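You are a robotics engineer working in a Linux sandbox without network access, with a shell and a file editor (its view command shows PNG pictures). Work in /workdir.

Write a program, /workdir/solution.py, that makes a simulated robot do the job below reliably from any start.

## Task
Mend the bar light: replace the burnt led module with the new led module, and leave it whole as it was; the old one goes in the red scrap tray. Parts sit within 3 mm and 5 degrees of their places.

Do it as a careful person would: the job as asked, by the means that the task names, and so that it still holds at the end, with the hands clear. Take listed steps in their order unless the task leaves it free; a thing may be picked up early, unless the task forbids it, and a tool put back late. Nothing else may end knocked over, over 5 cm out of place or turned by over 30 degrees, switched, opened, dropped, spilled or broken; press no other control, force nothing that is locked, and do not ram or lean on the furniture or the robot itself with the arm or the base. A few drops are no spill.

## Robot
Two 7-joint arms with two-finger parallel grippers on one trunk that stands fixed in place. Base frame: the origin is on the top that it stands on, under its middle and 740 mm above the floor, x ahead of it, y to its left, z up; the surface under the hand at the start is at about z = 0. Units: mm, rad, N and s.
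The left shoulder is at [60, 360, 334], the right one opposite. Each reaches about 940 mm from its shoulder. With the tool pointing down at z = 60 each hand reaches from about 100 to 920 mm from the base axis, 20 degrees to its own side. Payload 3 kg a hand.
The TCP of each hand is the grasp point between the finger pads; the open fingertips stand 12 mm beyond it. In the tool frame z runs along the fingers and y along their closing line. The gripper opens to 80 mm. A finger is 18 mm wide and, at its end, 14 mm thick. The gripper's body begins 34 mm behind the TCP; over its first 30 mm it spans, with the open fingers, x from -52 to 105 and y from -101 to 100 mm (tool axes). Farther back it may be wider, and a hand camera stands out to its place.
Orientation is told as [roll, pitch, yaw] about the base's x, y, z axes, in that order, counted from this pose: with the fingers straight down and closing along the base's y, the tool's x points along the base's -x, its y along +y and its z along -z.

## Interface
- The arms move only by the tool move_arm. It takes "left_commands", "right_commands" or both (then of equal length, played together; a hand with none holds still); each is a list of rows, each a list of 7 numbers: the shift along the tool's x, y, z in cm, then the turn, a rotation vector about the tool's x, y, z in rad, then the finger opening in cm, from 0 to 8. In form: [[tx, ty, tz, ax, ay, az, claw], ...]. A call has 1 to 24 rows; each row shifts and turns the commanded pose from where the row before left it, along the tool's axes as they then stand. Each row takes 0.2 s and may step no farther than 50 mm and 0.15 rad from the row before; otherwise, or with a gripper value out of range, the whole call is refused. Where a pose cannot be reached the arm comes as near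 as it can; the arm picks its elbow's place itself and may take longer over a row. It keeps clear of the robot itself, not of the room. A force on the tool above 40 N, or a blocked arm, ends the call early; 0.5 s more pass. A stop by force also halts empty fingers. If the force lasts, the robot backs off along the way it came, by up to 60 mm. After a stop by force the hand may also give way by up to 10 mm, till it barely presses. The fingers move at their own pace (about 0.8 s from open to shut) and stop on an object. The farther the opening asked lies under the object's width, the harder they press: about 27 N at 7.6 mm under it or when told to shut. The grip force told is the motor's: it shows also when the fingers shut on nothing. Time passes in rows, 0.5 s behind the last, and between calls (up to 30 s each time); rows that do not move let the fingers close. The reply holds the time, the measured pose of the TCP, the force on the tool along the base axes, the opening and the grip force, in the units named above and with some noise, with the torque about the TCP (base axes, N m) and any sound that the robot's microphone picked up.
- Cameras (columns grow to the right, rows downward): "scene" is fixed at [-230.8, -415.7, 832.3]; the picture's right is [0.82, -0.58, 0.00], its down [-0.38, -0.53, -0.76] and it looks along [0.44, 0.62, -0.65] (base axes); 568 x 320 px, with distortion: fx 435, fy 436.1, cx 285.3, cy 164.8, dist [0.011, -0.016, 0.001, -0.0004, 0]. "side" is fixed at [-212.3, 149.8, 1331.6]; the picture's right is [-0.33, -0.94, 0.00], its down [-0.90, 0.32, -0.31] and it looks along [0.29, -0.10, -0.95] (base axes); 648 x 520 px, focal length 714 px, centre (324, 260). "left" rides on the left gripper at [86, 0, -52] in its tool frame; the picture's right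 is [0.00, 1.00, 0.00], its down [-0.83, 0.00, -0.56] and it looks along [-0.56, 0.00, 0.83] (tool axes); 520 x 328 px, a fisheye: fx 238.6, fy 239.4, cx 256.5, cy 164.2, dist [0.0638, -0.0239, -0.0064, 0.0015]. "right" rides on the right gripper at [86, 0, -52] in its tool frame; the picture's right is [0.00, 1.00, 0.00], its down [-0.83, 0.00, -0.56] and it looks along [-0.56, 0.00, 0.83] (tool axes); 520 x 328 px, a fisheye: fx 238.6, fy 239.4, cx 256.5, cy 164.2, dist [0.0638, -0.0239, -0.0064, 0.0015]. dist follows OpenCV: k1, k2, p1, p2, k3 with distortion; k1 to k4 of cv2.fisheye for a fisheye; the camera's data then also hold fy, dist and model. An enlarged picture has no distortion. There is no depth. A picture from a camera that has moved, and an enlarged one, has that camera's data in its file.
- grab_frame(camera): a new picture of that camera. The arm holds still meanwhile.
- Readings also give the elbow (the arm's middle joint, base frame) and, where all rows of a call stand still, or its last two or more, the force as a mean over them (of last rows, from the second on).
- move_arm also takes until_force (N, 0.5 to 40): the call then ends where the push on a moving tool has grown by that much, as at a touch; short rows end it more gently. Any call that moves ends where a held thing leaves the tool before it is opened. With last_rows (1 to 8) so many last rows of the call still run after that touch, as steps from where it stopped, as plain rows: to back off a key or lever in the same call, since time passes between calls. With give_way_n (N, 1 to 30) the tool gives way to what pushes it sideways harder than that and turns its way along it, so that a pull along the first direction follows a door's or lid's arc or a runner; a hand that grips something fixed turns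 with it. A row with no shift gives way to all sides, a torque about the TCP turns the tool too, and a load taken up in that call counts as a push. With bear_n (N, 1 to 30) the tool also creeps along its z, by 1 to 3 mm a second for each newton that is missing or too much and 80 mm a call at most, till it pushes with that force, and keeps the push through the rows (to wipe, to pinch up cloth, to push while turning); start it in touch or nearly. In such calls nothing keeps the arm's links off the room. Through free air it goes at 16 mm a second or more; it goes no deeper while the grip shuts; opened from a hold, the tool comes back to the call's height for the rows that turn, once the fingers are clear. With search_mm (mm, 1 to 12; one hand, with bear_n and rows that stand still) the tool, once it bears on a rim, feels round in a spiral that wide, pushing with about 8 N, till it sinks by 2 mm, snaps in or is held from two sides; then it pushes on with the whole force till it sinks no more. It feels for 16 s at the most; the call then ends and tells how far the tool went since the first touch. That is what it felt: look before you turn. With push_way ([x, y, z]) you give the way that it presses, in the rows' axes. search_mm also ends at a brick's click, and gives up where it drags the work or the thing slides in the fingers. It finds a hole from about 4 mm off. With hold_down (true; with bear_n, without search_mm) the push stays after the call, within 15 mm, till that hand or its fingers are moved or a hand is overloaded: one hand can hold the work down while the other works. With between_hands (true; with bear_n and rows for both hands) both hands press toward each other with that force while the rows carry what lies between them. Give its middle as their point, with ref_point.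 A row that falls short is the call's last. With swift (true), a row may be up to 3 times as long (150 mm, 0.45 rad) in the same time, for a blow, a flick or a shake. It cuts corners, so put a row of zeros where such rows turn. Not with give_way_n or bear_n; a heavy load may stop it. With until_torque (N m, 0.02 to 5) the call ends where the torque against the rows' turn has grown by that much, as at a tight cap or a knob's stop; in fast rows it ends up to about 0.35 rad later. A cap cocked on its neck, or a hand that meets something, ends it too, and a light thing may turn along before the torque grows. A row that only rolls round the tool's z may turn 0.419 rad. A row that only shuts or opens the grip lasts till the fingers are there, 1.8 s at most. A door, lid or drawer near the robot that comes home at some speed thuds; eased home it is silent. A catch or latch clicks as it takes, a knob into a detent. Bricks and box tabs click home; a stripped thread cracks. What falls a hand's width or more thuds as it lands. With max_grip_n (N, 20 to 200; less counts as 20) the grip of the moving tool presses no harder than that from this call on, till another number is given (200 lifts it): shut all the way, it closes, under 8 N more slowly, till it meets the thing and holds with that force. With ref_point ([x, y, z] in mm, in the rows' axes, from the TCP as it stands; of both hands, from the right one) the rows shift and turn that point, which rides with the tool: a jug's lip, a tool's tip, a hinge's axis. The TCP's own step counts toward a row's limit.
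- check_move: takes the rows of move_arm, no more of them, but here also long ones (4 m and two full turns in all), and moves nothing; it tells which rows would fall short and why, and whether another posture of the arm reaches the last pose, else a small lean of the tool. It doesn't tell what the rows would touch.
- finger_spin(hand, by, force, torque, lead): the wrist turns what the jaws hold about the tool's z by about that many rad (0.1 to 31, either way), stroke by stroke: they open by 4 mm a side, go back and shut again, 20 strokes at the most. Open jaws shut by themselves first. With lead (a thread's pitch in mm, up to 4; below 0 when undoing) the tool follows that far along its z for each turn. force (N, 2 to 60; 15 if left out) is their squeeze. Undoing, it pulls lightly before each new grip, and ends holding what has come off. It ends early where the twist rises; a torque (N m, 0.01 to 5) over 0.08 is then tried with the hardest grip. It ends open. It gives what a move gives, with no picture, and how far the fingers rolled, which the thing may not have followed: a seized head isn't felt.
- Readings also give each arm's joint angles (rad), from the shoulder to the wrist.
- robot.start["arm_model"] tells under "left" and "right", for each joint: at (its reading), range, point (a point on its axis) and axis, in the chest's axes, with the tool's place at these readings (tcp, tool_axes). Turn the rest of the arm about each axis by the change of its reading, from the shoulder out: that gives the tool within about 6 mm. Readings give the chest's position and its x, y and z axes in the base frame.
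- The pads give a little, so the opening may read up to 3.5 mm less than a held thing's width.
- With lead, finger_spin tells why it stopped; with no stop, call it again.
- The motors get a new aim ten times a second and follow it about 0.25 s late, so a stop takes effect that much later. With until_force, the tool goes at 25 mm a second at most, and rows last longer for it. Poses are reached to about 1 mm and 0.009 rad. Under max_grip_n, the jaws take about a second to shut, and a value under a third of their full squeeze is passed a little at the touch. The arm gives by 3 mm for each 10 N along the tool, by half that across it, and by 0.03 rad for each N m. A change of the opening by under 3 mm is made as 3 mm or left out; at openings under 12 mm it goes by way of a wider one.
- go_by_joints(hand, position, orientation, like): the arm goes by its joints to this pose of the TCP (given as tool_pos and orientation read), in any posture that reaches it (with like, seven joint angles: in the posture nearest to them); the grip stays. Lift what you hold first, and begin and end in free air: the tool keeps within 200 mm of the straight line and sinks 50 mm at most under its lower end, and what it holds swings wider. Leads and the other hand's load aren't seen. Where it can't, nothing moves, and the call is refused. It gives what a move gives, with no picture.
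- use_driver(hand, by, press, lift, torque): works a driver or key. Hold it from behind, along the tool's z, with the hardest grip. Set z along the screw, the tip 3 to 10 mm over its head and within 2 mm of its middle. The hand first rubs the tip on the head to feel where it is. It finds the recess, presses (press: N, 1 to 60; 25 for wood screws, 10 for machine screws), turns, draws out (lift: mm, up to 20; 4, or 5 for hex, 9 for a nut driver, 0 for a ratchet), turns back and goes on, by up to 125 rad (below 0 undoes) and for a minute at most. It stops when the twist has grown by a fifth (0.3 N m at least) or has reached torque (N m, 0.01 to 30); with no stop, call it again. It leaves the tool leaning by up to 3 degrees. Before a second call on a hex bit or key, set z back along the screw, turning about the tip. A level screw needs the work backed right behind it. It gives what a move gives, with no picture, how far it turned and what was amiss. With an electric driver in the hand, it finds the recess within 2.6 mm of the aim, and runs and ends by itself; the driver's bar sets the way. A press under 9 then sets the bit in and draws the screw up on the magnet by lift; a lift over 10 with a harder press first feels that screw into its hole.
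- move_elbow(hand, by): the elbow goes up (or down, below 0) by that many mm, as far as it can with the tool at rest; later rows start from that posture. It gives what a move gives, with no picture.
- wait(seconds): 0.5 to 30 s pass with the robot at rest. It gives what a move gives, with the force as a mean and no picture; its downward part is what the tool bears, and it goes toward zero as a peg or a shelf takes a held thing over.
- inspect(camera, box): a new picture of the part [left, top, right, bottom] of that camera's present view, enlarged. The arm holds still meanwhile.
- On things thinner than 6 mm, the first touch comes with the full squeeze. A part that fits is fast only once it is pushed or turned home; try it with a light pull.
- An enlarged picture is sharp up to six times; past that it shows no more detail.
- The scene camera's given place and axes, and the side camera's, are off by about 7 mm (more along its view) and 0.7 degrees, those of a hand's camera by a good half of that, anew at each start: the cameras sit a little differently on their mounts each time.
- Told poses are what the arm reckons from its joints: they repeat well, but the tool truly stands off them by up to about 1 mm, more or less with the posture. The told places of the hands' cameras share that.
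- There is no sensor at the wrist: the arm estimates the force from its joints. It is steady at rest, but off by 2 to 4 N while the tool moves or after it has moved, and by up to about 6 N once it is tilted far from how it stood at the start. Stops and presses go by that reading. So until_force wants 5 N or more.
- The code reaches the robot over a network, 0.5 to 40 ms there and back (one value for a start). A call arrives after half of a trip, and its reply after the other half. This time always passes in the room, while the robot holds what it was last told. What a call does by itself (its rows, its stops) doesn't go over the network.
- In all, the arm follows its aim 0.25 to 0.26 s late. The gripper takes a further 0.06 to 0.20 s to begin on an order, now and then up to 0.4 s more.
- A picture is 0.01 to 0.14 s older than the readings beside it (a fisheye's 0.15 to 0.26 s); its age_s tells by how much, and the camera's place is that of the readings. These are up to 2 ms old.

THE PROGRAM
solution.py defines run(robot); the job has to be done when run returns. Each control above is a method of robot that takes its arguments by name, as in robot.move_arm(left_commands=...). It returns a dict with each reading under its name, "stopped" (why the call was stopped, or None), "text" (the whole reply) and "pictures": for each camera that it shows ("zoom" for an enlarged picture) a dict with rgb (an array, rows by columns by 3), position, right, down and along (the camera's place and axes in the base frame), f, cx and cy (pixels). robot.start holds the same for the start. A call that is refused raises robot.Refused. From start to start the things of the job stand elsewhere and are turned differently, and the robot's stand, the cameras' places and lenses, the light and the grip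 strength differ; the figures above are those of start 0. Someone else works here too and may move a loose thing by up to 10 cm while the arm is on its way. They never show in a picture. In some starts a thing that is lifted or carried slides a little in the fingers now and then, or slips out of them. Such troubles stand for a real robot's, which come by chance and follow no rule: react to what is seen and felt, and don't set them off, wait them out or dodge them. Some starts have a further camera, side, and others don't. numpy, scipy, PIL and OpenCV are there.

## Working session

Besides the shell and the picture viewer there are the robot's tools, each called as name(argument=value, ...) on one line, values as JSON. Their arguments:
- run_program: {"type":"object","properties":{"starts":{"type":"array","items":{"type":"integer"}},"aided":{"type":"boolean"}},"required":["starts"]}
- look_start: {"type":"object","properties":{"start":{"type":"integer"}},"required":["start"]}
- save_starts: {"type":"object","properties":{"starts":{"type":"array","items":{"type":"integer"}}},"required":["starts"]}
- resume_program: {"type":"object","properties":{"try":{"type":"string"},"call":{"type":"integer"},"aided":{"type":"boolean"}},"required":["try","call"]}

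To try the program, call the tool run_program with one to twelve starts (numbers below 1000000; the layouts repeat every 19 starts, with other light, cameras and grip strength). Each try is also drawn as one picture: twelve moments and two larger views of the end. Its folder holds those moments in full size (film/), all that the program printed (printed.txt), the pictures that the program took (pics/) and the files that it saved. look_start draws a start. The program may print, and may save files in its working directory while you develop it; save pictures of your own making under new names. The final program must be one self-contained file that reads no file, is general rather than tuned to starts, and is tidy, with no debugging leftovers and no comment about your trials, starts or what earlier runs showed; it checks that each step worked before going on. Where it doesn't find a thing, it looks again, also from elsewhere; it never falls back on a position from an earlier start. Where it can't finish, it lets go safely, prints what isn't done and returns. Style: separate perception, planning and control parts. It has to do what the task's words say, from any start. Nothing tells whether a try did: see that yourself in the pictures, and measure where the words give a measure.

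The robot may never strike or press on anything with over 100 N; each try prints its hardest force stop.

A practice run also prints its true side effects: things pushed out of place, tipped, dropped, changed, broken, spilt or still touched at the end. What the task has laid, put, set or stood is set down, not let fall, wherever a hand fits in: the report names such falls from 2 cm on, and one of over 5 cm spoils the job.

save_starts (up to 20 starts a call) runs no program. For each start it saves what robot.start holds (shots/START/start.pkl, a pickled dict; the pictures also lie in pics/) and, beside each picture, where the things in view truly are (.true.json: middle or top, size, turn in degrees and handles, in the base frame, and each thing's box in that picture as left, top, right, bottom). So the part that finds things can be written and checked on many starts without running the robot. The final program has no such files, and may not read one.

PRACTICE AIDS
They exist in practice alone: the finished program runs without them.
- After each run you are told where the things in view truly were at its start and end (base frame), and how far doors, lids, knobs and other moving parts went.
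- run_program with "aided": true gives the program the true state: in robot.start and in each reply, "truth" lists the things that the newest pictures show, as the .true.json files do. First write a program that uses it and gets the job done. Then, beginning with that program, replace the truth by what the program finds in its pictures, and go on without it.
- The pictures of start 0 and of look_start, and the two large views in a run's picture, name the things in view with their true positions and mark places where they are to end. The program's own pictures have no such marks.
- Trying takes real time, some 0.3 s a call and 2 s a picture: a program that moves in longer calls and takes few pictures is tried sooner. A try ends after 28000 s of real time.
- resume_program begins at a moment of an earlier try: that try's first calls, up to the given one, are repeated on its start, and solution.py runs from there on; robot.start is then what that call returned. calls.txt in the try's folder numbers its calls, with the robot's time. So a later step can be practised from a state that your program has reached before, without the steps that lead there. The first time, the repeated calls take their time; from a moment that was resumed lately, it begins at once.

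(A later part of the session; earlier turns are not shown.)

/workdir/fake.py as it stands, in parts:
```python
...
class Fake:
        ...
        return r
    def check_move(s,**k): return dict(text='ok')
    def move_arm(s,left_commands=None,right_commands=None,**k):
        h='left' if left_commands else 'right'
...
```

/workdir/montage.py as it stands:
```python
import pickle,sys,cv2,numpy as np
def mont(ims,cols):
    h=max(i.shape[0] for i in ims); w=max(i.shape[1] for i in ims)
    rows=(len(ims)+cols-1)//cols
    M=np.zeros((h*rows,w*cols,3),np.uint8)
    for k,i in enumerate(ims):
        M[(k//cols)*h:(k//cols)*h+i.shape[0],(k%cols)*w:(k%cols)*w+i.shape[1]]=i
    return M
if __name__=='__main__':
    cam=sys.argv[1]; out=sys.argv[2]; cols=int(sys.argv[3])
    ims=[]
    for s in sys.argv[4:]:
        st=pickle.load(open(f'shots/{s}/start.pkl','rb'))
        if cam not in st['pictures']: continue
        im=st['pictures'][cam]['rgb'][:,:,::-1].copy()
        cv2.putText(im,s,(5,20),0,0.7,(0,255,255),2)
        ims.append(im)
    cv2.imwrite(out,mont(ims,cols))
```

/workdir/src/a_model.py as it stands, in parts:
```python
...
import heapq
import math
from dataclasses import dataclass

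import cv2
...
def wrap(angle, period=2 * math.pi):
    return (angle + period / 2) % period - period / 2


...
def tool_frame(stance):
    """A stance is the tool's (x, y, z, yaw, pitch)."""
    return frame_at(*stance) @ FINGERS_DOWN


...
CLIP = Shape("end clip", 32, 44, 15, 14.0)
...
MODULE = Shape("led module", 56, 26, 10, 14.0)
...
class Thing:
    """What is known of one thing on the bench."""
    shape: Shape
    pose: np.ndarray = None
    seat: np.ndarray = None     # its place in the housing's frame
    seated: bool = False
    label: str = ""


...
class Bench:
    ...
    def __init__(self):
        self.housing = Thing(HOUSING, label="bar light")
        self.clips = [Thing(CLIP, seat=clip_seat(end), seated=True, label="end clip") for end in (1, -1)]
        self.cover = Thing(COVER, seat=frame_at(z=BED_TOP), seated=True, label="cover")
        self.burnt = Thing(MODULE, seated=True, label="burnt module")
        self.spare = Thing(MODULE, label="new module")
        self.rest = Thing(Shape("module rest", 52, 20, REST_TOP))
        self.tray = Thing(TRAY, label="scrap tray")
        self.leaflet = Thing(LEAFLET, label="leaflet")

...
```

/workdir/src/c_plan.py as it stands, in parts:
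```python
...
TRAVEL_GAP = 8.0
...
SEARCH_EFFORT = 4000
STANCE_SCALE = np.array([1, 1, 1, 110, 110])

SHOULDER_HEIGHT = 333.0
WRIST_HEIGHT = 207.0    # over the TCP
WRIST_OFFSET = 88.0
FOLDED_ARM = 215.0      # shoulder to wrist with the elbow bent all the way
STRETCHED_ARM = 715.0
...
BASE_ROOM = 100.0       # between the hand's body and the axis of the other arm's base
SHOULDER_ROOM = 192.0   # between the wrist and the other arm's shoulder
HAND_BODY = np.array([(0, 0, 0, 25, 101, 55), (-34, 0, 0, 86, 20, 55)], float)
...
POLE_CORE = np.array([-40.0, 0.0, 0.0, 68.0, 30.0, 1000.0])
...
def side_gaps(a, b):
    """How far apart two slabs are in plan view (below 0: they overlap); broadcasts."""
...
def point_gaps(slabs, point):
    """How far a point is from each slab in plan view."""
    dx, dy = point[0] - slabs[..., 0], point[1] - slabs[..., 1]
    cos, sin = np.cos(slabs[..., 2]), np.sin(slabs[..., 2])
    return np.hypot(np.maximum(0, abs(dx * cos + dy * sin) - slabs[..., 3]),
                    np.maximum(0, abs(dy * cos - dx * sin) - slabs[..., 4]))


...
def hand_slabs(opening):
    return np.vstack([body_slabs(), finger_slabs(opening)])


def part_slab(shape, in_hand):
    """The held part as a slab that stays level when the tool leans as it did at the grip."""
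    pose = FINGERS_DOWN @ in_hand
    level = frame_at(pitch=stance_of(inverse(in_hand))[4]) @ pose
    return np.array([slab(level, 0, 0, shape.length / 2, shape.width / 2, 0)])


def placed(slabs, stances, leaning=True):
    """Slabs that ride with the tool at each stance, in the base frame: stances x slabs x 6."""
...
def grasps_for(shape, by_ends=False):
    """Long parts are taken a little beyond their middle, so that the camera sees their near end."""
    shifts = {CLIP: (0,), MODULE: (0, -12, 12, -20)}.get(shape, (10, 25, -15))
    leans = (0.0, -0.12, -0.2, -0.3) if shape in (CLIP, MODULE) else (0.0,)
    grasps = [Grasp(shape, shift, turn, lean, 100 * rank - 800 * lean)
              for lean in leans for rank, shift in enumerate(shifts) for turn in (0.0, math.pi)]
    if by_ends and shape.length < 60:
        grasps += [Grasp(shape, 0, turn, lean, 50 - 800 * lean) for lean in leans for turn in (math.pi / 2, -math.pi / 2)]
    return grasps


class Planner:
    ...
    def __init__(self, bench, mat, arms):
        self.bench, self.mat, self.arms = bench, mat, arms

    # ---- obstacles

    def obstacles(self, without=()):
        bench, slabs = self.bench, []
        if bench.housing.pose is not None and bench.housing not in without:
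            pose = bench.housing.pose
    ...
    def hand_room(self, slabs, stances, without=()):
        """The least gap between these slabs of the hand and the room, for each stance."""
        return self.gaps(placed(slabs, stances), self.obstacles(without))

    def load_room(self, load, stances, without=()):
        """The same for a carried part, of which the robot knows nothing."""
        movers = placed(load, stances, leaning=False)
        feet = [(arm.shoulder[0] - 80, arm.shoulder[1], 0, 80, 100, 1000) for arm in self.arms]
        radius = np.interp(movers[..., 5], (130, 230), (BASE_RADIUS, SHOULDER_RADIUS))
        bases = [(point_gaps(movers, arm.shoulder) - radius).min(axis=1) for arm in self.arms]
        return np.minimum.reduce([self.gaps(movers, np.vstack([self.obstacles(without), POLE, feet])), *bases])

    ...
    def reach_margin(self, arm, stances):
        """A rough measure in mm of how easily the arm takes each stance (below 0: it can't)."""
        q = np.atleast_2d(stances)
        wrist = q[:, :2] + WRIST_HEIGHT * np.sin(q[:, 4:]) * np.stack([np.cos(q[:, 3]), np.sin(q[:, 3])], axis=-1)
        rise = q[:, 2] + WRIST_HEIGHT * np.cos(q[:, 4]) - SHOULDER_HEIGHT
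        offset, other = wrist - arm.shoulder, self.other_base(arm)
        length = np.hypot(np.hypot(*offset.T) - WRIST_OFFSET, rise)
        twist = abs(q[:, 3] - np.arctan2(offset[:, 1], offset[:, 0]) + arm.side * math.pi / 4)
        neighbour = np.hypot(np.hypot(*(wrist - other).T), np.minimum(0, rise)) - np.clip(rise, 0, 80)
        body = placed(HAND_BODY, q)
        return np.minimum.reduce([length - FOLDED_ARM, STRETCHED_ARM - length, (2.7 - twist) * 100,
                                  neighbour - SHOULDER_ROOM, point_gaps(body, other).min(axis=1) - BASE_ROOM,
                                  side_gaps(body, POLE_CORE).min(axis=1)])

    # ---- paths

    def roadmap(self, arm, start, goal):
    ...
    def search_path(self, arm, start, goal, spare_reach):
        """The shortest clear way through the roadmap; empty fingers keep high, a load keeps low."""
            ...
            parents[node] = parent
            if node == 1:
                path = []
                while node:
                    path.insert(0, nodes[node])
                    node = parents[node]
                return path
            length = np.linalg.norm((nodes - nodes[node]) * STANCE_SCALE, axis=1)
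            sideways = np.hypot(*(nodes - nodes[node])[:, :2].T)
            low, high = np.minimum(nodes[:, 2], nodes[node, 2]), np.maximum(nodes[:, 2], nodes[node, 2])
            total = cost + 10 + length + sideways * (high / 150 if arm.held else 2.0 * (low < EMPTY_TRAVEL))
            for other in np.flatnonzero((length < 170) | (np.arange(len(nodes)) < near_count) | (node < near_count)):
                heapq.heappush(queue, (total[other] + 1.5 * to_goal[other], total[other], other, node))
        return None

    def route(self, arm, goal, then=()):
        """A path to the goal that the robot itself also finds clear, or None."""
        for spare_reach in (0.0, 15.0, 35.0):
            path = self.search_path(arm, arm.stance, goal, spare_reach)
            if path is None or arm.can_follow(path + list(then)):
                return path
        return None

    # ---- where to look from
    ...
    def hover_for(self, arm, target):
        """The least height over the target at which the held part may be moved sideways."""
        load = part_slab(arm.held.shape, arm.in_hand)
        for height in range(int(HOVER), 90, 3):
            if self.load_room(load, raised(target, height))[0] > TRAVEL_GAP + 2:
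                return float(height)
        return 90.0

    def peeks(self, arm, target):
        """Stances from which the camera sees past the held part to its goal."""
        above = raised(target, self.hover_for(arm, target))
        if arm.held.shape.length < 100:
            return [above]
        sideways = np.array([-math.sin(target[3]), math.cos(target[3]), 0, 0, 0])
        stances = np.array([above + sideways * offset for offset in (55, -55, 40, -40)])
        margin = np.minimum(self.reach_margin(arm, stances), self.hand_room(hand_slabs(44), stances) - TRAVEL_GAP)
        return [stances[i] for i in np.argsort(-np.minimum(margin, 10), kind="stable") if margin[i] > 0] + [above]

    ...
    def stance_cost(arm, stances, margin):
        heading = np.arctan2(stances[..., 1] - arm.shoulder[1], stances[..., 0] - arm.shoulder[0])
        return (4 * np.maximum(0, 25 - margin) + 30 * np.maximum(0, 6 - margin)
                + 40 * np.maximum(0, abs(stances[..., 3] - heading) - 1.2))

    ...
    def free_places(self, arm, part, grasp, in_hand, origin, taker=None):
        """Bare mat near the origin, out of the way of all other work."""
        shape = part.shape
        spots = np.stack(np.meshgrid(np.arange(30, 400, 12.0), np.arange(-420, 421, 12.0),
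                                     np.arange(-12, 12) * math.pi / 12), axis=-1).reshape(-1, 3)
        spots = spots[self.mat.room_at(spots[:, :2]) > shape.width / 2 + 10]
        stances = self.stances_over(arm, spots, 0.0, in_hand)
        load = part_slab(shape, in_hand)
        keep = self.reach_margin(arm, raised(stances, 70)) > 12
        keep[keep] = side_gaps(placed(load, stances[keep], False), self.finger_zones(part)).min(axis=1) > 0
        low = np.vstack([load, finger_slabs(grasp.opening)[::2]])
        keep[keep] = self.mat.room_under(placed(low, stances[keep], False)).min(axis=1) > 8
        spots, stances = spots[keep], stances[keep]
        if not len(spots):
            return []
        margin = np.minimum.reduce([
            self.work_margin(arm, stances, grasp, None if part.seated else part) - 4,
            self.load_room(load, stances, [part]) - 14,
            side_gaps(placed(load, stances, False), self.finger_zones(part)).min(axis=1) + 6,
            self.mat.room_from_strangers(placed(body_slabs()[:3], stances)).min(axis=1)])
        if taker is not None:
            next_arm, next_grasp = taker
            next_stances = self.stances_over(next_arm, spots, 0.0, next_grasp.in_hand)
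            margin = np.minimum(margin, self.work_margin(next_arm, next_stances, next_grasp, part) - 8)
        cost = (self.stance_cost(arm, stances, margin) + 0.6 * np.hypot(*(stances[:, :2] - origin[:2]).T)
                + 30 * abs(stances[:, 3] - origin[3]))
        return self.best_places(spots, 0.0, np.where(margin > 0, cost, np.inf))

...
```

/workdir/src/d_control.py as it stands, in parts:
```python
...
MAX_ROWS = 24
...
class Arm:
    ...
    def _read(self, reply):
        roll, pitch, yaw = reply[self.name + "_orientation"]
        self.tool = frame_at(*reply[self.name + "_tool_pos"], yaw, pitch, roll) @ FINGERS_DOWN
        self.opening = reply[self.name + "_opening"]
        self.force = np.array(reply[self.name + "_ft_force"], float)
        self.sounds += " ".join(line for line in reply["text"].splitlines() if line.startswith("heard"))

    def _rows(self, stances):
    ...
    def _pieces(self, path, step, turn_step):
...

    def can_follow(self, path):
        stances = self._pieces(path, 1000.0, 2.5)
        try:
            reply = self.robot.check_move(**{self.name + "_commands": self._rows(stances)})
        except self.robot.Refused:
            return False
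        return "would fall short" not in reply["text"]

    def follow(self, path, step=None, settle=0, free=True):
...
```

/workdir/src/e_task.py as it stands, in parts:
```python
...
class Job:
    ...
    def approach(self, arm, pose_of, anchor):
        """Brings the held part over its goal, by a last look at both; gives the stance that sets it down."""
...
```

```bash
cd /workdir && grep -E "^ +bar|^== pick|^2[0-3][0-9] .*grab" runs/016_start3/log.txt | tail -26 | sed -E 's/(bar light|led modul|glare fra|opal diff|burnt le|red scrap|module re)[^;]*;?//g' | cut -c1-150; python3 - <<'E'
import pickle,numpy as np,cv2
ims=[]
for s in range(19):
    st=pickle.load(open(f'shots/{s}/start.pkl','rb'))
    for c in('left','right'):
        im=st['pictures'][c]['rgb']; ims.append(cv2.resize(im[:,:,::-1],None,fx=.5,fy=.5,interpolation=cv2.INTER_AREA))
from montage import mont
cv2.imwrite('v/m1.png',mont(ims,6))
E
```

```text
            end clip [234.0, 96.0, 8.0] -90.0 0; end clip [282.0, -168.0, 8.0] -90.0 0;  
            end clip [234.0, 96.0, 8.0] -90.0 0; end clip [282.0, -168.0, 8.0] -90.0 0;  
            end clip [234.0, 96.0, 8.0] -90.0 0; end clip [282.0, -168.0, 8.0] -90.0 0;  
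            end clip [234.0, 96.0, 8.0] -90.0 0; end clip [282.0, -168.0, 8.0] -90.0 0;  
== pick ['left', 'end clip', 'g0/0.0/-0.12']
            end clip [234.0, 96.0, 8.0] -90.0 0; end clip [282.0, -168.0, 8.0] -90.0 0;  
203 t=263.4 grab_frame left recover/hunt/look pos=None o=None F=None open=None   
            end clip [234.0, 96.0, 8.0] -90.0 0; end clip [281.0, -168.0, 8.0] -90.0 0;  
== pick ['left', 'end clip', 'g0/0.0/-0.12']
206 t=265.2 grab_frame left pick/grip/sight/look pos=None o=None F=None open=None   
            end clip [234.0, 96.0, 8.0] -90.0 0; end clip [281.0, -168.0, 8.0] -90.0 0;  
213 t=274.6 grab_frame left pick/look pos=None o=None F=None open=None   
            end clip [234.0, 96.0, 8.0] -90.0 0; end clip [281.0, -168.0, 33.0] -90.0 0;  
216 t=277.1 grab_frame left place/approach/look pos=None o=None F=None open=None   
            end clip [234.0, 96.0, 8.0] -90.0 0; end clip [126.0, -193.0, 76.0] -95.0 0;  
225 t=288.8 grab_frame left place/confirm/look pos=None o=None F=None open=None   
            end clip [234.0, 96.0, 8.0] -90.0 0; end clip [127.0, -193.0, 52.0] -95.0 0;  
== pick ['left', 'end clip', 'g0/3.1/0.0']
228 t=291.9 grab_frame left pick/grip/sight/look pos=None o=None F=None open=None   
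            end clip [154.0, 136.0, 8.0] -84.0 0; end clip [127.0, -193.0, 52.0] -95.0 0;  
== pick ['right', 'end clip', 'g0/0.0/0.0']
237 t=308.0 grab_frame right pick/grip/sight/look pos=None o=None F=None open=None   
          end clip [154.0, 136.0, 8.0] -84.0 0; end clip [127.0, -193.0, 52.0] -95.0 0;  
          end clip [155.0, 136.0, 32.0] -84.0 0; end clip [127.0, -193.0, 52.0] -95.0 0;  
          end clip [145.0, 13.0, 76.0] -95.0 1; end clip [127.0, -193.0, 52.0] -95.0 0;  
          end clip [144.0, 13.0, 52.0] -95.0 0; end clip [127.0, -192.0, 52.0] -95.0 0;  
```

View /workdir/v/m1.png

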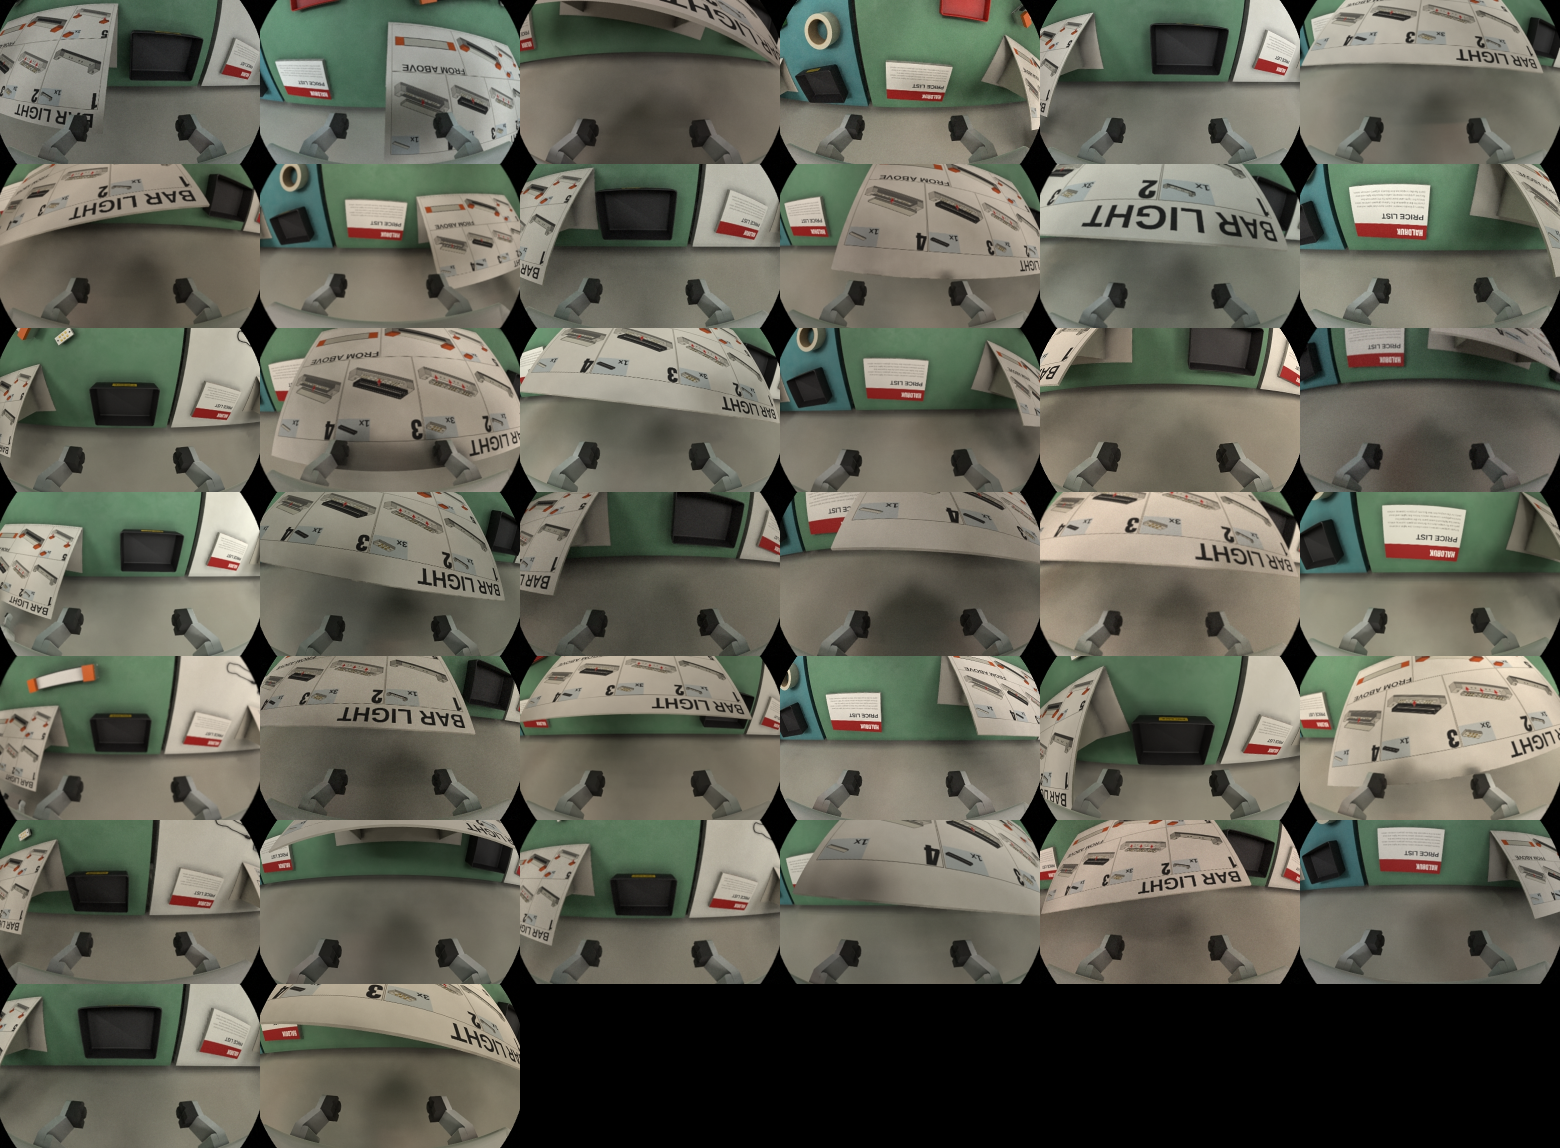

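```bash
cd /workdir
python3 - <<'E'
p='src/d_control.py'; s=open(p).read()
s=s.replace('''    def can_follow(self, path):
        stances = self._pieces(path, 1000.0, 2.5)
        try:
            reply = self.robot.check_move(**{self.name + "_commands": self._rows(stances)})
        except self.robot.Refused:
            return False
        return "would fall short" not in reply["text"]
''','''    def refused_stances(self, path):
        """Asks the robot about a path; gives the stances on it that it would not get to."""
        coarseness = 1.0
        while len(stances := self._pieces(path, 40 * coarseness, 0.3 * coarseness)) > MAX_ROWS:
            coarseness *= 1.3
            if coarseness > 8:
                return [path[len(path) // 2]]
        try:
            text = self.robot.check_move(**{self.name + "_commands": self._rows(stances)})["text"]
        except self.robot.Refused:
            return [path[len(path) // 2]]
        short = re.search(r"would fall short: row (\\d+)", text)
        if short is None:
            return []
        return [stances[int(short[1]) - 1]] + stances[-1:] * ("no clear posture" in text)

    def take_posture(self, joints):
        """Swings the elbow round while the tool ends where it is; keeps the old posture if it can't."""
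        x, y, z, yaw, pitch = self.stance.tolist()
        try:
            self._read(self.robot.go_by_joints(hand=self.name, position=[x, y, z],
                                               orientation=[0.0, pitch, wrap(yaw)], like=joints))
        except self.robot.Refused:
            return
        self.aim = tool_frame(self.stance)
''')
open(p,'w').write(s)
p='src/a_model.py'; s=open(p).read()
s=s.replace("import math\n","import math\nimport re\n")
s=s.replace('''    seated: bool = False
''','''    seated: bool = False
    latched: bool = False       # a clip that has snapped onto its peg
''')
s=s.replace('seated=True, label="end clip") for end in (1, -1)]','seated=True, latched=True, label="end clip")\n                      for end in (1, -1)]')
open(p,'w').write(s)
p='src/c_plan.py'; s=open(p).read()
s=s.replace('''        self.bench, self.mat, self.arms = bench, mat, arms
''','''        self.bench, self.mat, self.arms = bench, mat, arms
        self.refusals = {arm: [] for arm in arms}

    def forget_refusals(self):
        for refused in self.refusals.values():
            refused.clear()
''')
s=s.replace('''        body = placed(HAND_BODY, q)
        return np.minimum.reduce([length - FOLDED_ARM, STRETCHED_ARM - length, (2.7 - twist) * 100,
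                                  neighbour - SHOULDER_ROOM, point_gaps(body, other).min(axis=1) - BASE_ROOM,
                                  side_gaps(body, POLE_CORE).min(axis=1)])
''','''        body = placed(HAND_BODY, q)
        refusals = [np.linalg.norm((q - refused) * REFUSAL_SCALE, axis=1) - REFUSAL_RADIUS
                    for refused in self.refusals[arm]]
        return np.minimum.reduce([length - FOLDED_ARM, STRETCHED_ARM - length, (2.7 - twist) * 100,
                                  neighbour - SHOULDER_ROOM, point_gaps(body, other).min(axis=1) - BASE_ROOM,
                                  side_gaps(body, POLE_CORE).min(axis=1), *refusals])
''')
s=s.replace('''STANCE_SCALE = np.array([1, 1, 1, 110, 110])
''','''STANCE_SCALE = np.array([1, 1, 1, 110, 110])
REFUSAL_SCALE = np.array([1, 1, 0.7, 60, 200])
REFUSAL_RADIUS = 14.0   # round a stance that the robot has said it can't take
ROUTE_TRIES = 7
''')
s=s.replace('''        for spare_reach in (0.0, 15.0, 35.0):
            path = self.search_path(arm, arm.stance, goal, spare_reach)
            if path is None or arm.can_follow(path + list(then)):
                return path
        return None
''','''        for _ in range(ROUTE_TRIES):
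            path = self.search_path(arm, arm.stance, goal, 30.0) or self.search_path(arm, arm.stance, goal, 0.0)
            refused = [] if path is None else arm.refused_stances(path + list(then))
            if not refused:
                return path
            self.refusals[arm] += refused
            if any(np.linalg.norm((end - stance) * REFUSAL_SCALE) < REFUSAL_RADIUS
                   for end in (goal, *then) for stance in refused):
                return None
        self.refusals[arm].append(goal)
        return None
''')
s=s.replace('''        if arm.held.shape.length < 100:
            return [above]
        sideways''','''        sideways''')
s=s.replace('''        margin = np.minimum(self.reach_margin(arm, stances), self.hand_room(hand_slabs(44), stances) - TRAVEL_GAP)
''','''        load = part_slab(arm.held.shape, arm.in_hand)
        margin = np.minimum.reduce([self.reach_margin(arm, stances), self.load_room(load, stances) - TRAVEL_GAP,
                                    self.hand_room(hand_slabs(arm.opening), stances) - TRAVEL_GAP])
''')
s=s.replace('''    """Long parts are taken a little beyond their middle, so that the camera sees their near end."""
    shifts = {CLIP: (0,), MODULE: (0, -12, 12, -20)}.get(shape, (10, 25, -15))''','''    """Long parts are taken a little short of their middle, so that the camera sees their near end."""
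    shifts = {CLIP: (0,), MODULE: (0, -12, 12, -20)}.get(shape, (-12, -25, -38))''')
s=s.replace('''        cost = (self.stance_cost(arm, stances, margin) + 0.6 * np.hypot(*(stances[:, :2] - origin[:2]).T)
                + 30 * abs(stances[:, 3] - origin[3]))''','''        cramped = np.maximum(0, 70 - self.reach_margin(arm, stances)) + np.maximum(0, 140 - stances[:, 0])
        cost = (self.stance_cost(arm, stances, margin) + 2.5 * cramped
                + 0.5 * np.hypot(*(stances[:, :2] - origin[:2]).T) + 30 * abs(stances[:, 3] - origin[3]))''')
open(p,'w').write(s)
p='fake.py'; s=open(p).read()
s=s.replace("    def check_move(s,**k): return dict(text='ok')","    def check_move(s,**k): return dict(text='ok')\n    def go_by_joints(s,**k): return s.reply()")
open(p,'w').write(s)
E
grep -n "best_places" src/c_plan.py
```

```text
456:    def best_places(spots, z, cost, count=3):
477:        return self.best_places(spots, z, np.where(margin > 2, cost, np.inf))
506:        return self.best_places(spots, 0.0, np.where(margin > 0, cost, np.inf))
```

```bash
cd /workdir && cat > /tmp/c1.py <<'E'
import pickle,numpy as np,cv2,math
np.set_printoptions(precision=2,suppress=True,linewidth=200)
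def proj(p,P):
    d=np.asarray(P,float)-p['position']; x,y,z=d@p['right'],d@p['down'],d@p['along']; r=np.hypot(x,y); t=np.arctan2(r,z); k=p['dist']
    td=t*(1+k[0]*t**2+k[1]*t**4+k[2]*t**6+k[3]*t**8); return np.array([p['f']*td*x/r+p['cx'],p['fy']*td*y/r+p['cy']])
for r in ('013_start0','013_start5','016_start1','016_start3','016_start9','016_start10','016_start15','016_start16'):
    S=pickle.load(open(f'runs/{r}/shots.pkl','rb'))
    for cam in('right','left'):
        acc={k:[] for k in('mat','white','orange','red','yellow')}; th=[]
        for s in S:
            if s['cam']!=cam: continue
            p=s['pic']; im=cv2.GaussianBlur(cv2.imdecode(p['png'],1).astype('f4'),(0,0),1); L=np.log(im+6); u=L[...,0]-L[...,1]; v=L[...,2]-L[...,1]; F=np.dstack([u,v,im[...,1]])
            m=(np.maximum(u,v)<-0.1)&(v>-0.5); acc['mat'].append(np.median(F[m],0))
            m=(u>.45)&(v<-.5); 
            if m.sum()>300: acc['orange'].append(np.median(F[m],0))
            m=(u>.6)&(v>-.25)
            if m.sum()>300: acc['red'].append(np.median(F[m],0))
            m=(u<.35)&(v<-.7)
            if m.sum()>100: acc['yellow'].append(np.median(F[m],0))
            for t in s['truth']:
                if 'diffuser' in t['name'] and 'calib' in s['stack']:
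                    q=proj(p,np.array(t['centre'])+[0,0,8]).astype(int); acc['white'].append(F[q[1],q[0]])
        yy,xx=np.nonzero(im.max(2)<9); rr=np.hypot((xx-p['cx'])/p['f'],(yy-p['cy'])/p['fy']); rr=rr[rr>.9]
        print(r[4:],cam,*[f"{k}{np.median(a,0)}" for k,a in acc.items() if len(a)],round(p['f']),p['cx'],p['cy'],np.percentile(rr,1).round(2) if len(rr) else None)
E
python3 /tmp/c1.py; python3 - <<'E'
import pickle,numpy as np
for s in range(19):
    st=pickle.load(open(f'/workdir/shots/{s}/start.pkl','rb')); p=st['pictures']['left']; q=st['pictures']['right']
    print(s,p['rgb'].shape,p.get('model'),p['f'],q['f'],p.get('dist'),p['rgb'][0,0],p['rgb'][164,0])
E
```

```text
start0 right mat[ -0.32  -0.19 107.1 ] white[ -0.02  -0.01 182.08] orange[ 0.62 -0.65 51.74] red[ 0.88 -0.06 42.21] yellow[ 0.15 -1.02 99.08] 239 256.5 164.2 1.16
start0 left mat[-0.3  -0.22 87.29] white[ -0.01  -0.03 182.88] orange[ 0.67 -0.7  44.05] red[ 1.1  -0.12 23.74] yellow[  0.18  -1.15 100.3 ] 239 256.5 164.2 1.16
start5 right mat[ -0.28  -0.25 112.31] white[  0.02  -0.07 185.93] orange[ 0.65 -0.61 69.94] red[ 0.9 -0.1 37.7] 239 256.5 164.2 1.17
start5 left mat[ -0.31  -0.24 102.3 ] white[ -0.02  -0.05 171.  ] orange[ 0.66 -0.74 68.83] red[ 1.1  -0.13 34.92] yellow[  0.18  -1.38 103.46] 239 256.5 164.2 1.17
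start1 right mat[ -0.25  -0.26 111.43] white[  0.04  -0.07 184.21] orange[ 0.7  -0.67 71.27] red[ 0.92 -0.09 50.86] 239 256.5 164.2 1.16
start1 left mat[-0.25 -0.25 84.75] white[  0.06  -0.07 130.84] orange[ 0.74 -0.78 52.95] red[ 1.03 -0.23 24.73] yellow[ 0.24 -0.97 80.73] 239 256.5 164.2 1.16
start3 right mat[-0.24 -0.27 86.13] white[  0.05  -0.07 203.11] orange[ 0.71 -0.68 61.75] red[ 1.03 -0.15 28.9 ] yellow[ 0.22 -1.22 92.78] 239 256.5 164.2 1.17
start3 left mat[-0.23 -0.29 71.08] white[  0.06  -0.08 151.64] orange[ 0.75 -0.84 44.78] red[ 1.19 -0.19 24.11] yellow[  0.23  -0.89 114.67] 239 256.5 164.2 1.16
start9 right mat[-0.29 -0.26 83.06] white[  0.01  -0.08 155.08] orange[ 0.65 -0.8  39.79] red[ 0.94 -0.11 22.15] yellow[  0.16  -1.04 124.27] 239 256.5 164.2 1.16
start9 left mat[ -0.28  -0.24 105.01] white[  0.01  -0.05 219.08] orange[ 0.64 -0.64 80.78] red[ 1.17 -0.17 27.93] yellow[  0.19  -0.95 108.04] 239 256.5 164.2 1.03
start10 right mat[-0.25 -0.26 97.13] white[  0.05  -0.07 180.19] orange[ 0.69 -0.66 72.63] red[ 1.1  -0.18 23.59] yellow[  0.19  -1.   110.43] 239 256.5 164.2 1.17
start10 left mat[-0.26 -0.27 75.78] white[  0.03  -0.07 158.81] orange[ 0.71 -0.72 49.09] red[ 1.21 -0.2  20.68] 239 256.5 164.2 1.16
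start15 right mat[-0.27 -0.26 72.33] white[  0.03  -0.07 167.53] orange[ 0.69 -0.82 56.26] red[ 0.92 -0.11 24.22] yellow[ 0.21 -1.05 95.06] 239 256.5 164.2 1.16
start15 left mat[-0.26 -0.27 85.  ] white[  0.03  -0.07 178.29] orange[ 0.68 -0.67 66.17] red[ 1.26 -0.18 20.55] yellow[ 0.23 -1.   82.85] 239 256.5 164.2 0.91
start16 right mat[ -0.28  -0.25 101.45] white[  0.03  -0.07 160.26] orange[ 0.67 -0.71 65.88] red[ 1.1  -0.15 28.19] yellow[ 0.13 -0.97 70.37] 239 256.5 164.2 1.17
start16 left mat[ -0.26  -0.26 103.71] white[  0.03  -0.07 208.81] orange[ 0.69 -0.73 71.25] red[ 1.24 -0.2  22.94] 239 256.5 164.2 1.17
0 (328, 520, 3) fisheye 238.6 238.6 [ 0.0638 -0.0239 -0.0064  0.0015] [0 0 0] [154 150 139]
1 (328, 520, 3) fisheye 238.6 238.6 [ 0.0638 -0.0239 -0.0064  0.0015] [0 0 0] [136 126 111]
2 (328, 520, 3) fisheye 238.6 238.6 [ 0.0638 -0.0239 -0.0064  0.0015] [0 0 0] [174 171 159]
3 (328, 520, 3) fisheye 238.6 238.6 [ 0.0638 -0.0239 -0.0064  0.0015] [0 0 0] [147 134 117]
4 (328, 520, 3) fisheye 238.6 238.6 [ 0.0638 -0.0239 -0.0064  0.0015] [1 0 0] [154 156 146]
5 (328, 520, 3) fisheye 238.6 238.6 [ 0.0638 -0.0239 -0.0064  0.0015] [0 0 0] [131 132 119]
6 (328, 520, 3) fisheye 238.6 238.6 [ 0.0638 -0.0239 -0.0064  0.0015] [0 1 1] [162 156 140]
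7 (328, 520, 3) fisheye 238.6 238.6 [ 0.0638 -0.0239 -0.0064  0.0015] [1 0 0] [137 137 120]
8 (328, 520, 3) fisheye 238.6 238.6 [ 0.0638 -0.0239 -0.0064  0.0015] [0 1 0] [134 127 112]
9 (328, 520, 3) fisheye 238.6 238.6 [ 0.0638 -0.0239 -0.0064  0.0015] [0 0 0] [186 181 163]
10 (328, 520, 3) fisheye 238.6 238.6 [ 0.0638 -0.0239 -0.0064  0.0015] [0 2 2] [107 100  89]
11 (328, 520, 3) fisheye 238.6 238.6 [ 0.0638 -0.0239 -0.0064  0.0015] [0 0 2] [139 129 112]
12 (328, 520, 3) fisheye 238.6 238.6 [ 0.0638 -0.0239 -0.0064  0.0015] [1 0 1] [158 148 132]
13 (328, 520, 3) fisheye 238.6 238.6 [ 0.0638 -0.0239 -0.0064  0.0015] [0 1 0] [89 85 74]
14 (328, 520, 3) fisheye 238.6 238.6 [ 0.0638 -0.0239 -0.0064  0.0015] [0 0 0] [162 154 137]
15 (328, 520, 3) fisheye 238.6 238.6 [ 0.0638 -0.0239 -0.0064  0.0015] [0 0 0] [172 164 146]
16 (328, 520, 3) fisheye 238.6 238.6 [ 0.0638 -0.0239 -0.0064  0.0015] [1 0 1] [169 160 146]
17 (328, 520, 3) fisheye 238.6 238.6 [ 0.0638 -0.0239 -0.0064  0.0015] [0 0 0] [129 115 106]
18 (328, 520, 3) fisheye 238.6 238.6 [ 0.0638 -0.0239 -0.0064  0.0015] [2 1 1] [82 82 72]
```

```bash
cd /workdir && ls && wc -l src/* && cat build.sh && cat src/a_model.py
```

```text
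build.sh
e1.py
explib.py
fake.py
fk.sh
mm.py
montage.py
pics
pp.sh
runs
shots
solution.py
src
start0
tools_list.py
v
  149 src/a_model.py
  572 src/c_plan.py
  156 src/d_control.py
   75 src/dev.py
  346 src/e_task.py
   90 src/stub_vision.py
   15 src/x_hand.py
   25 src/x_map.py
   32 src/x_park.py
 1460 total
#!/bin/bash
# build.sh stub|dev|final [extra file]
cd /workdir/src
case $1 in
 stub) cat a_model.py stub_vision.py c_plan.py d_control.py e_task.py dev.py $2 > ../solution.py;;
 dev) cat a_model.py b_vision.py c_plan.py d_control.py e_task.py dev.py $2 > ../solution.py;;
 final) cat a_model.py b_vision.py c_plan.py d_control.py e_task.py > ../solution.py;;
esac
python3 -c "import ast;ast.parse(open('/workdir/solution.py').read())" && wc -l ../solution.py
"""Mend the bar light: swap its burnt LED module for the new one.

The end clips and the cover (glare frame with the diffuser in it) are set
aside, the burnt module goes into the scrap tray, the new one onto the free
pins, and the light is closed again.  Units: mm, rad, N.
"""
import heapq
import math
import re
from dataclasses import dataclass

import cv2
import numpy as np
from scipy.optimize import least_squares
from scipy.spatial.transform import Rotation


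class Trouble(Exception):
    """A step did not work; the caller may try it again."""


class Unreachable(Trouble):
    """The arm has no clear way to where it should go."""


class Slipped(Trouble):
    """The held part has left the fingers."""


# ======================================================================
# Geometry and the parts' dimensions
# ======================================================================

FINGERS_DOWN = np.diag([-1.0, 1.0, -1.0, 1.0])


def wrap(angle, period=2 * math.pi):
    return (angle + period / 2) % period - period / 2


def frame_at(x=0.0, y=0.0, z=0.0, yaw=0.0, pitch=0.0, roll=0.0):
    pose = np.eye(4)
    pose[:3, :3] = Rotation.from_euler("xyz", [roll, pitch, yaw]).as_matrix()
    pose[:3, 3] = x, y, z
    return pose


def inverse(pose):
    return np.linalg.inv(pose)


def apply(pose, points):
    return np.asarray(points, float) @ pose[:3, :3].T + pose[:3, 3]


def yaw_of(pose):
    return math.atan2(-pose[0, 1], pose[1, 1])


def tool_frame(stance):
    """A stance is the tool's (x, y, z, yaw, pitch)."""
    return frame_at(*stance) @ FINGERS_DOWN


def stance_of(tool):
    upright = tool @ FINGERS_DOWN
    yaw = yaw_of(upright)
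    pitch = math.atan2(-upright[2, 0], upright[2, 2])
    return np.array([*tool[:3, 3], yaw, pitch])


def raised(stance, by):
    return stance + np.array([0.0, 0.0, by, 0.0, 0.0])


@dataclass(frozen=True)
class Shape:
    """A box whose frame lies in the middle of its underside, x along its length."""
    name: str
    length: float
    width: float
    height: float
    grip_height: float = 0.0


HOUSING = Shape("housing", 238, 44, 52, 45.0)
CLIP = Shape("end clip", 32, 44, 15, 14.0)
COVER = Shape("cover", 186, 44, 28, 15.0)
FRAME = Shape("glare frame", 186, 44, 18, 15.0)
DIFFUSER = Shape("diffuser", 186, 38, 16, 19.5)
MODULE = Shape("led module", 56, 26, 10, 14.0)
TRAY = Shape("scrap tray", 140, 100, 30)
LEAFLET = Shape("leaflet", 420, 193, 265)

BED_TOP = 16.0          # the housing's floor, which carries modules and frame
BLOCK_TOP = 44.0        # its two end blocks, which carry the clips
BLOCK_INNER = 95.0
PEG_X = 107.0
CLIP_X = 103.0
SLOT_PITCH = 60.0
DIFFUSER_RISE = 12.0    # the diffuser's underside over the frame's
REST_TOP = 12.0         # the block on which the new module waits
TRAY_FLOOR = 4.0
LEAFLET_LEAN = 0.505    # the sheet's run per unit of height


@dataclass(eq=False)
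class Thing:
    """What is known of one thing on the bench."""
    shape: Shape
    pose: np.ndarray = None
    seat: np.ndarray = None     # its place in the housing's frame
    seated: bool = False
    latched: bool = False       # a clip that has snapped onto its peg
    label: str = ""


def clip_seat(end):
    """A clip's own x points outward, since its hole is off its middle."""
    return frame_at(end * CLIP_X, 0, BLOCK_TOP, 0 if end > 0 else math.pi)


def module_seat(slot):
    return frame_at(slot * SLOT_PITCH, 0, BED_TOP)


class Bench:
    """The things of the job."""

    def __init__(self):
        self.housing = Thing(HOUSING, label="bar light")
        self.clips = [Thing(CLIP, seat=clip_seat(end), seated=True, latched=True, label="end clip")
                      for end in (1, -1)]
        self.cover = Thing(COVER, seat=frame_at(z=BED_TOP), seated=True, label="cover")
        self.burnt = Thing(MODULE, seated=True, label="burnt module")
        self.spare = Thing(MODULE, label="new module")
        self.rest = Thing(Shape("module rest", 52, 20, REST_TOP))
        self.tray = Thing(TRAY, label="scrap tray")
        self.leaflet = Thing(LEAFLET, label="leaflet")

    @property
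    def parts(self):
        return [*self.clips, self.cover, self.burnt, self.spare]

    def move_housing(self, pose):
        self.housing.pose = pose
        for part in self.parts:
            if part.seated and part.seat is not None:
                part.pose = pose @ part.seat
```

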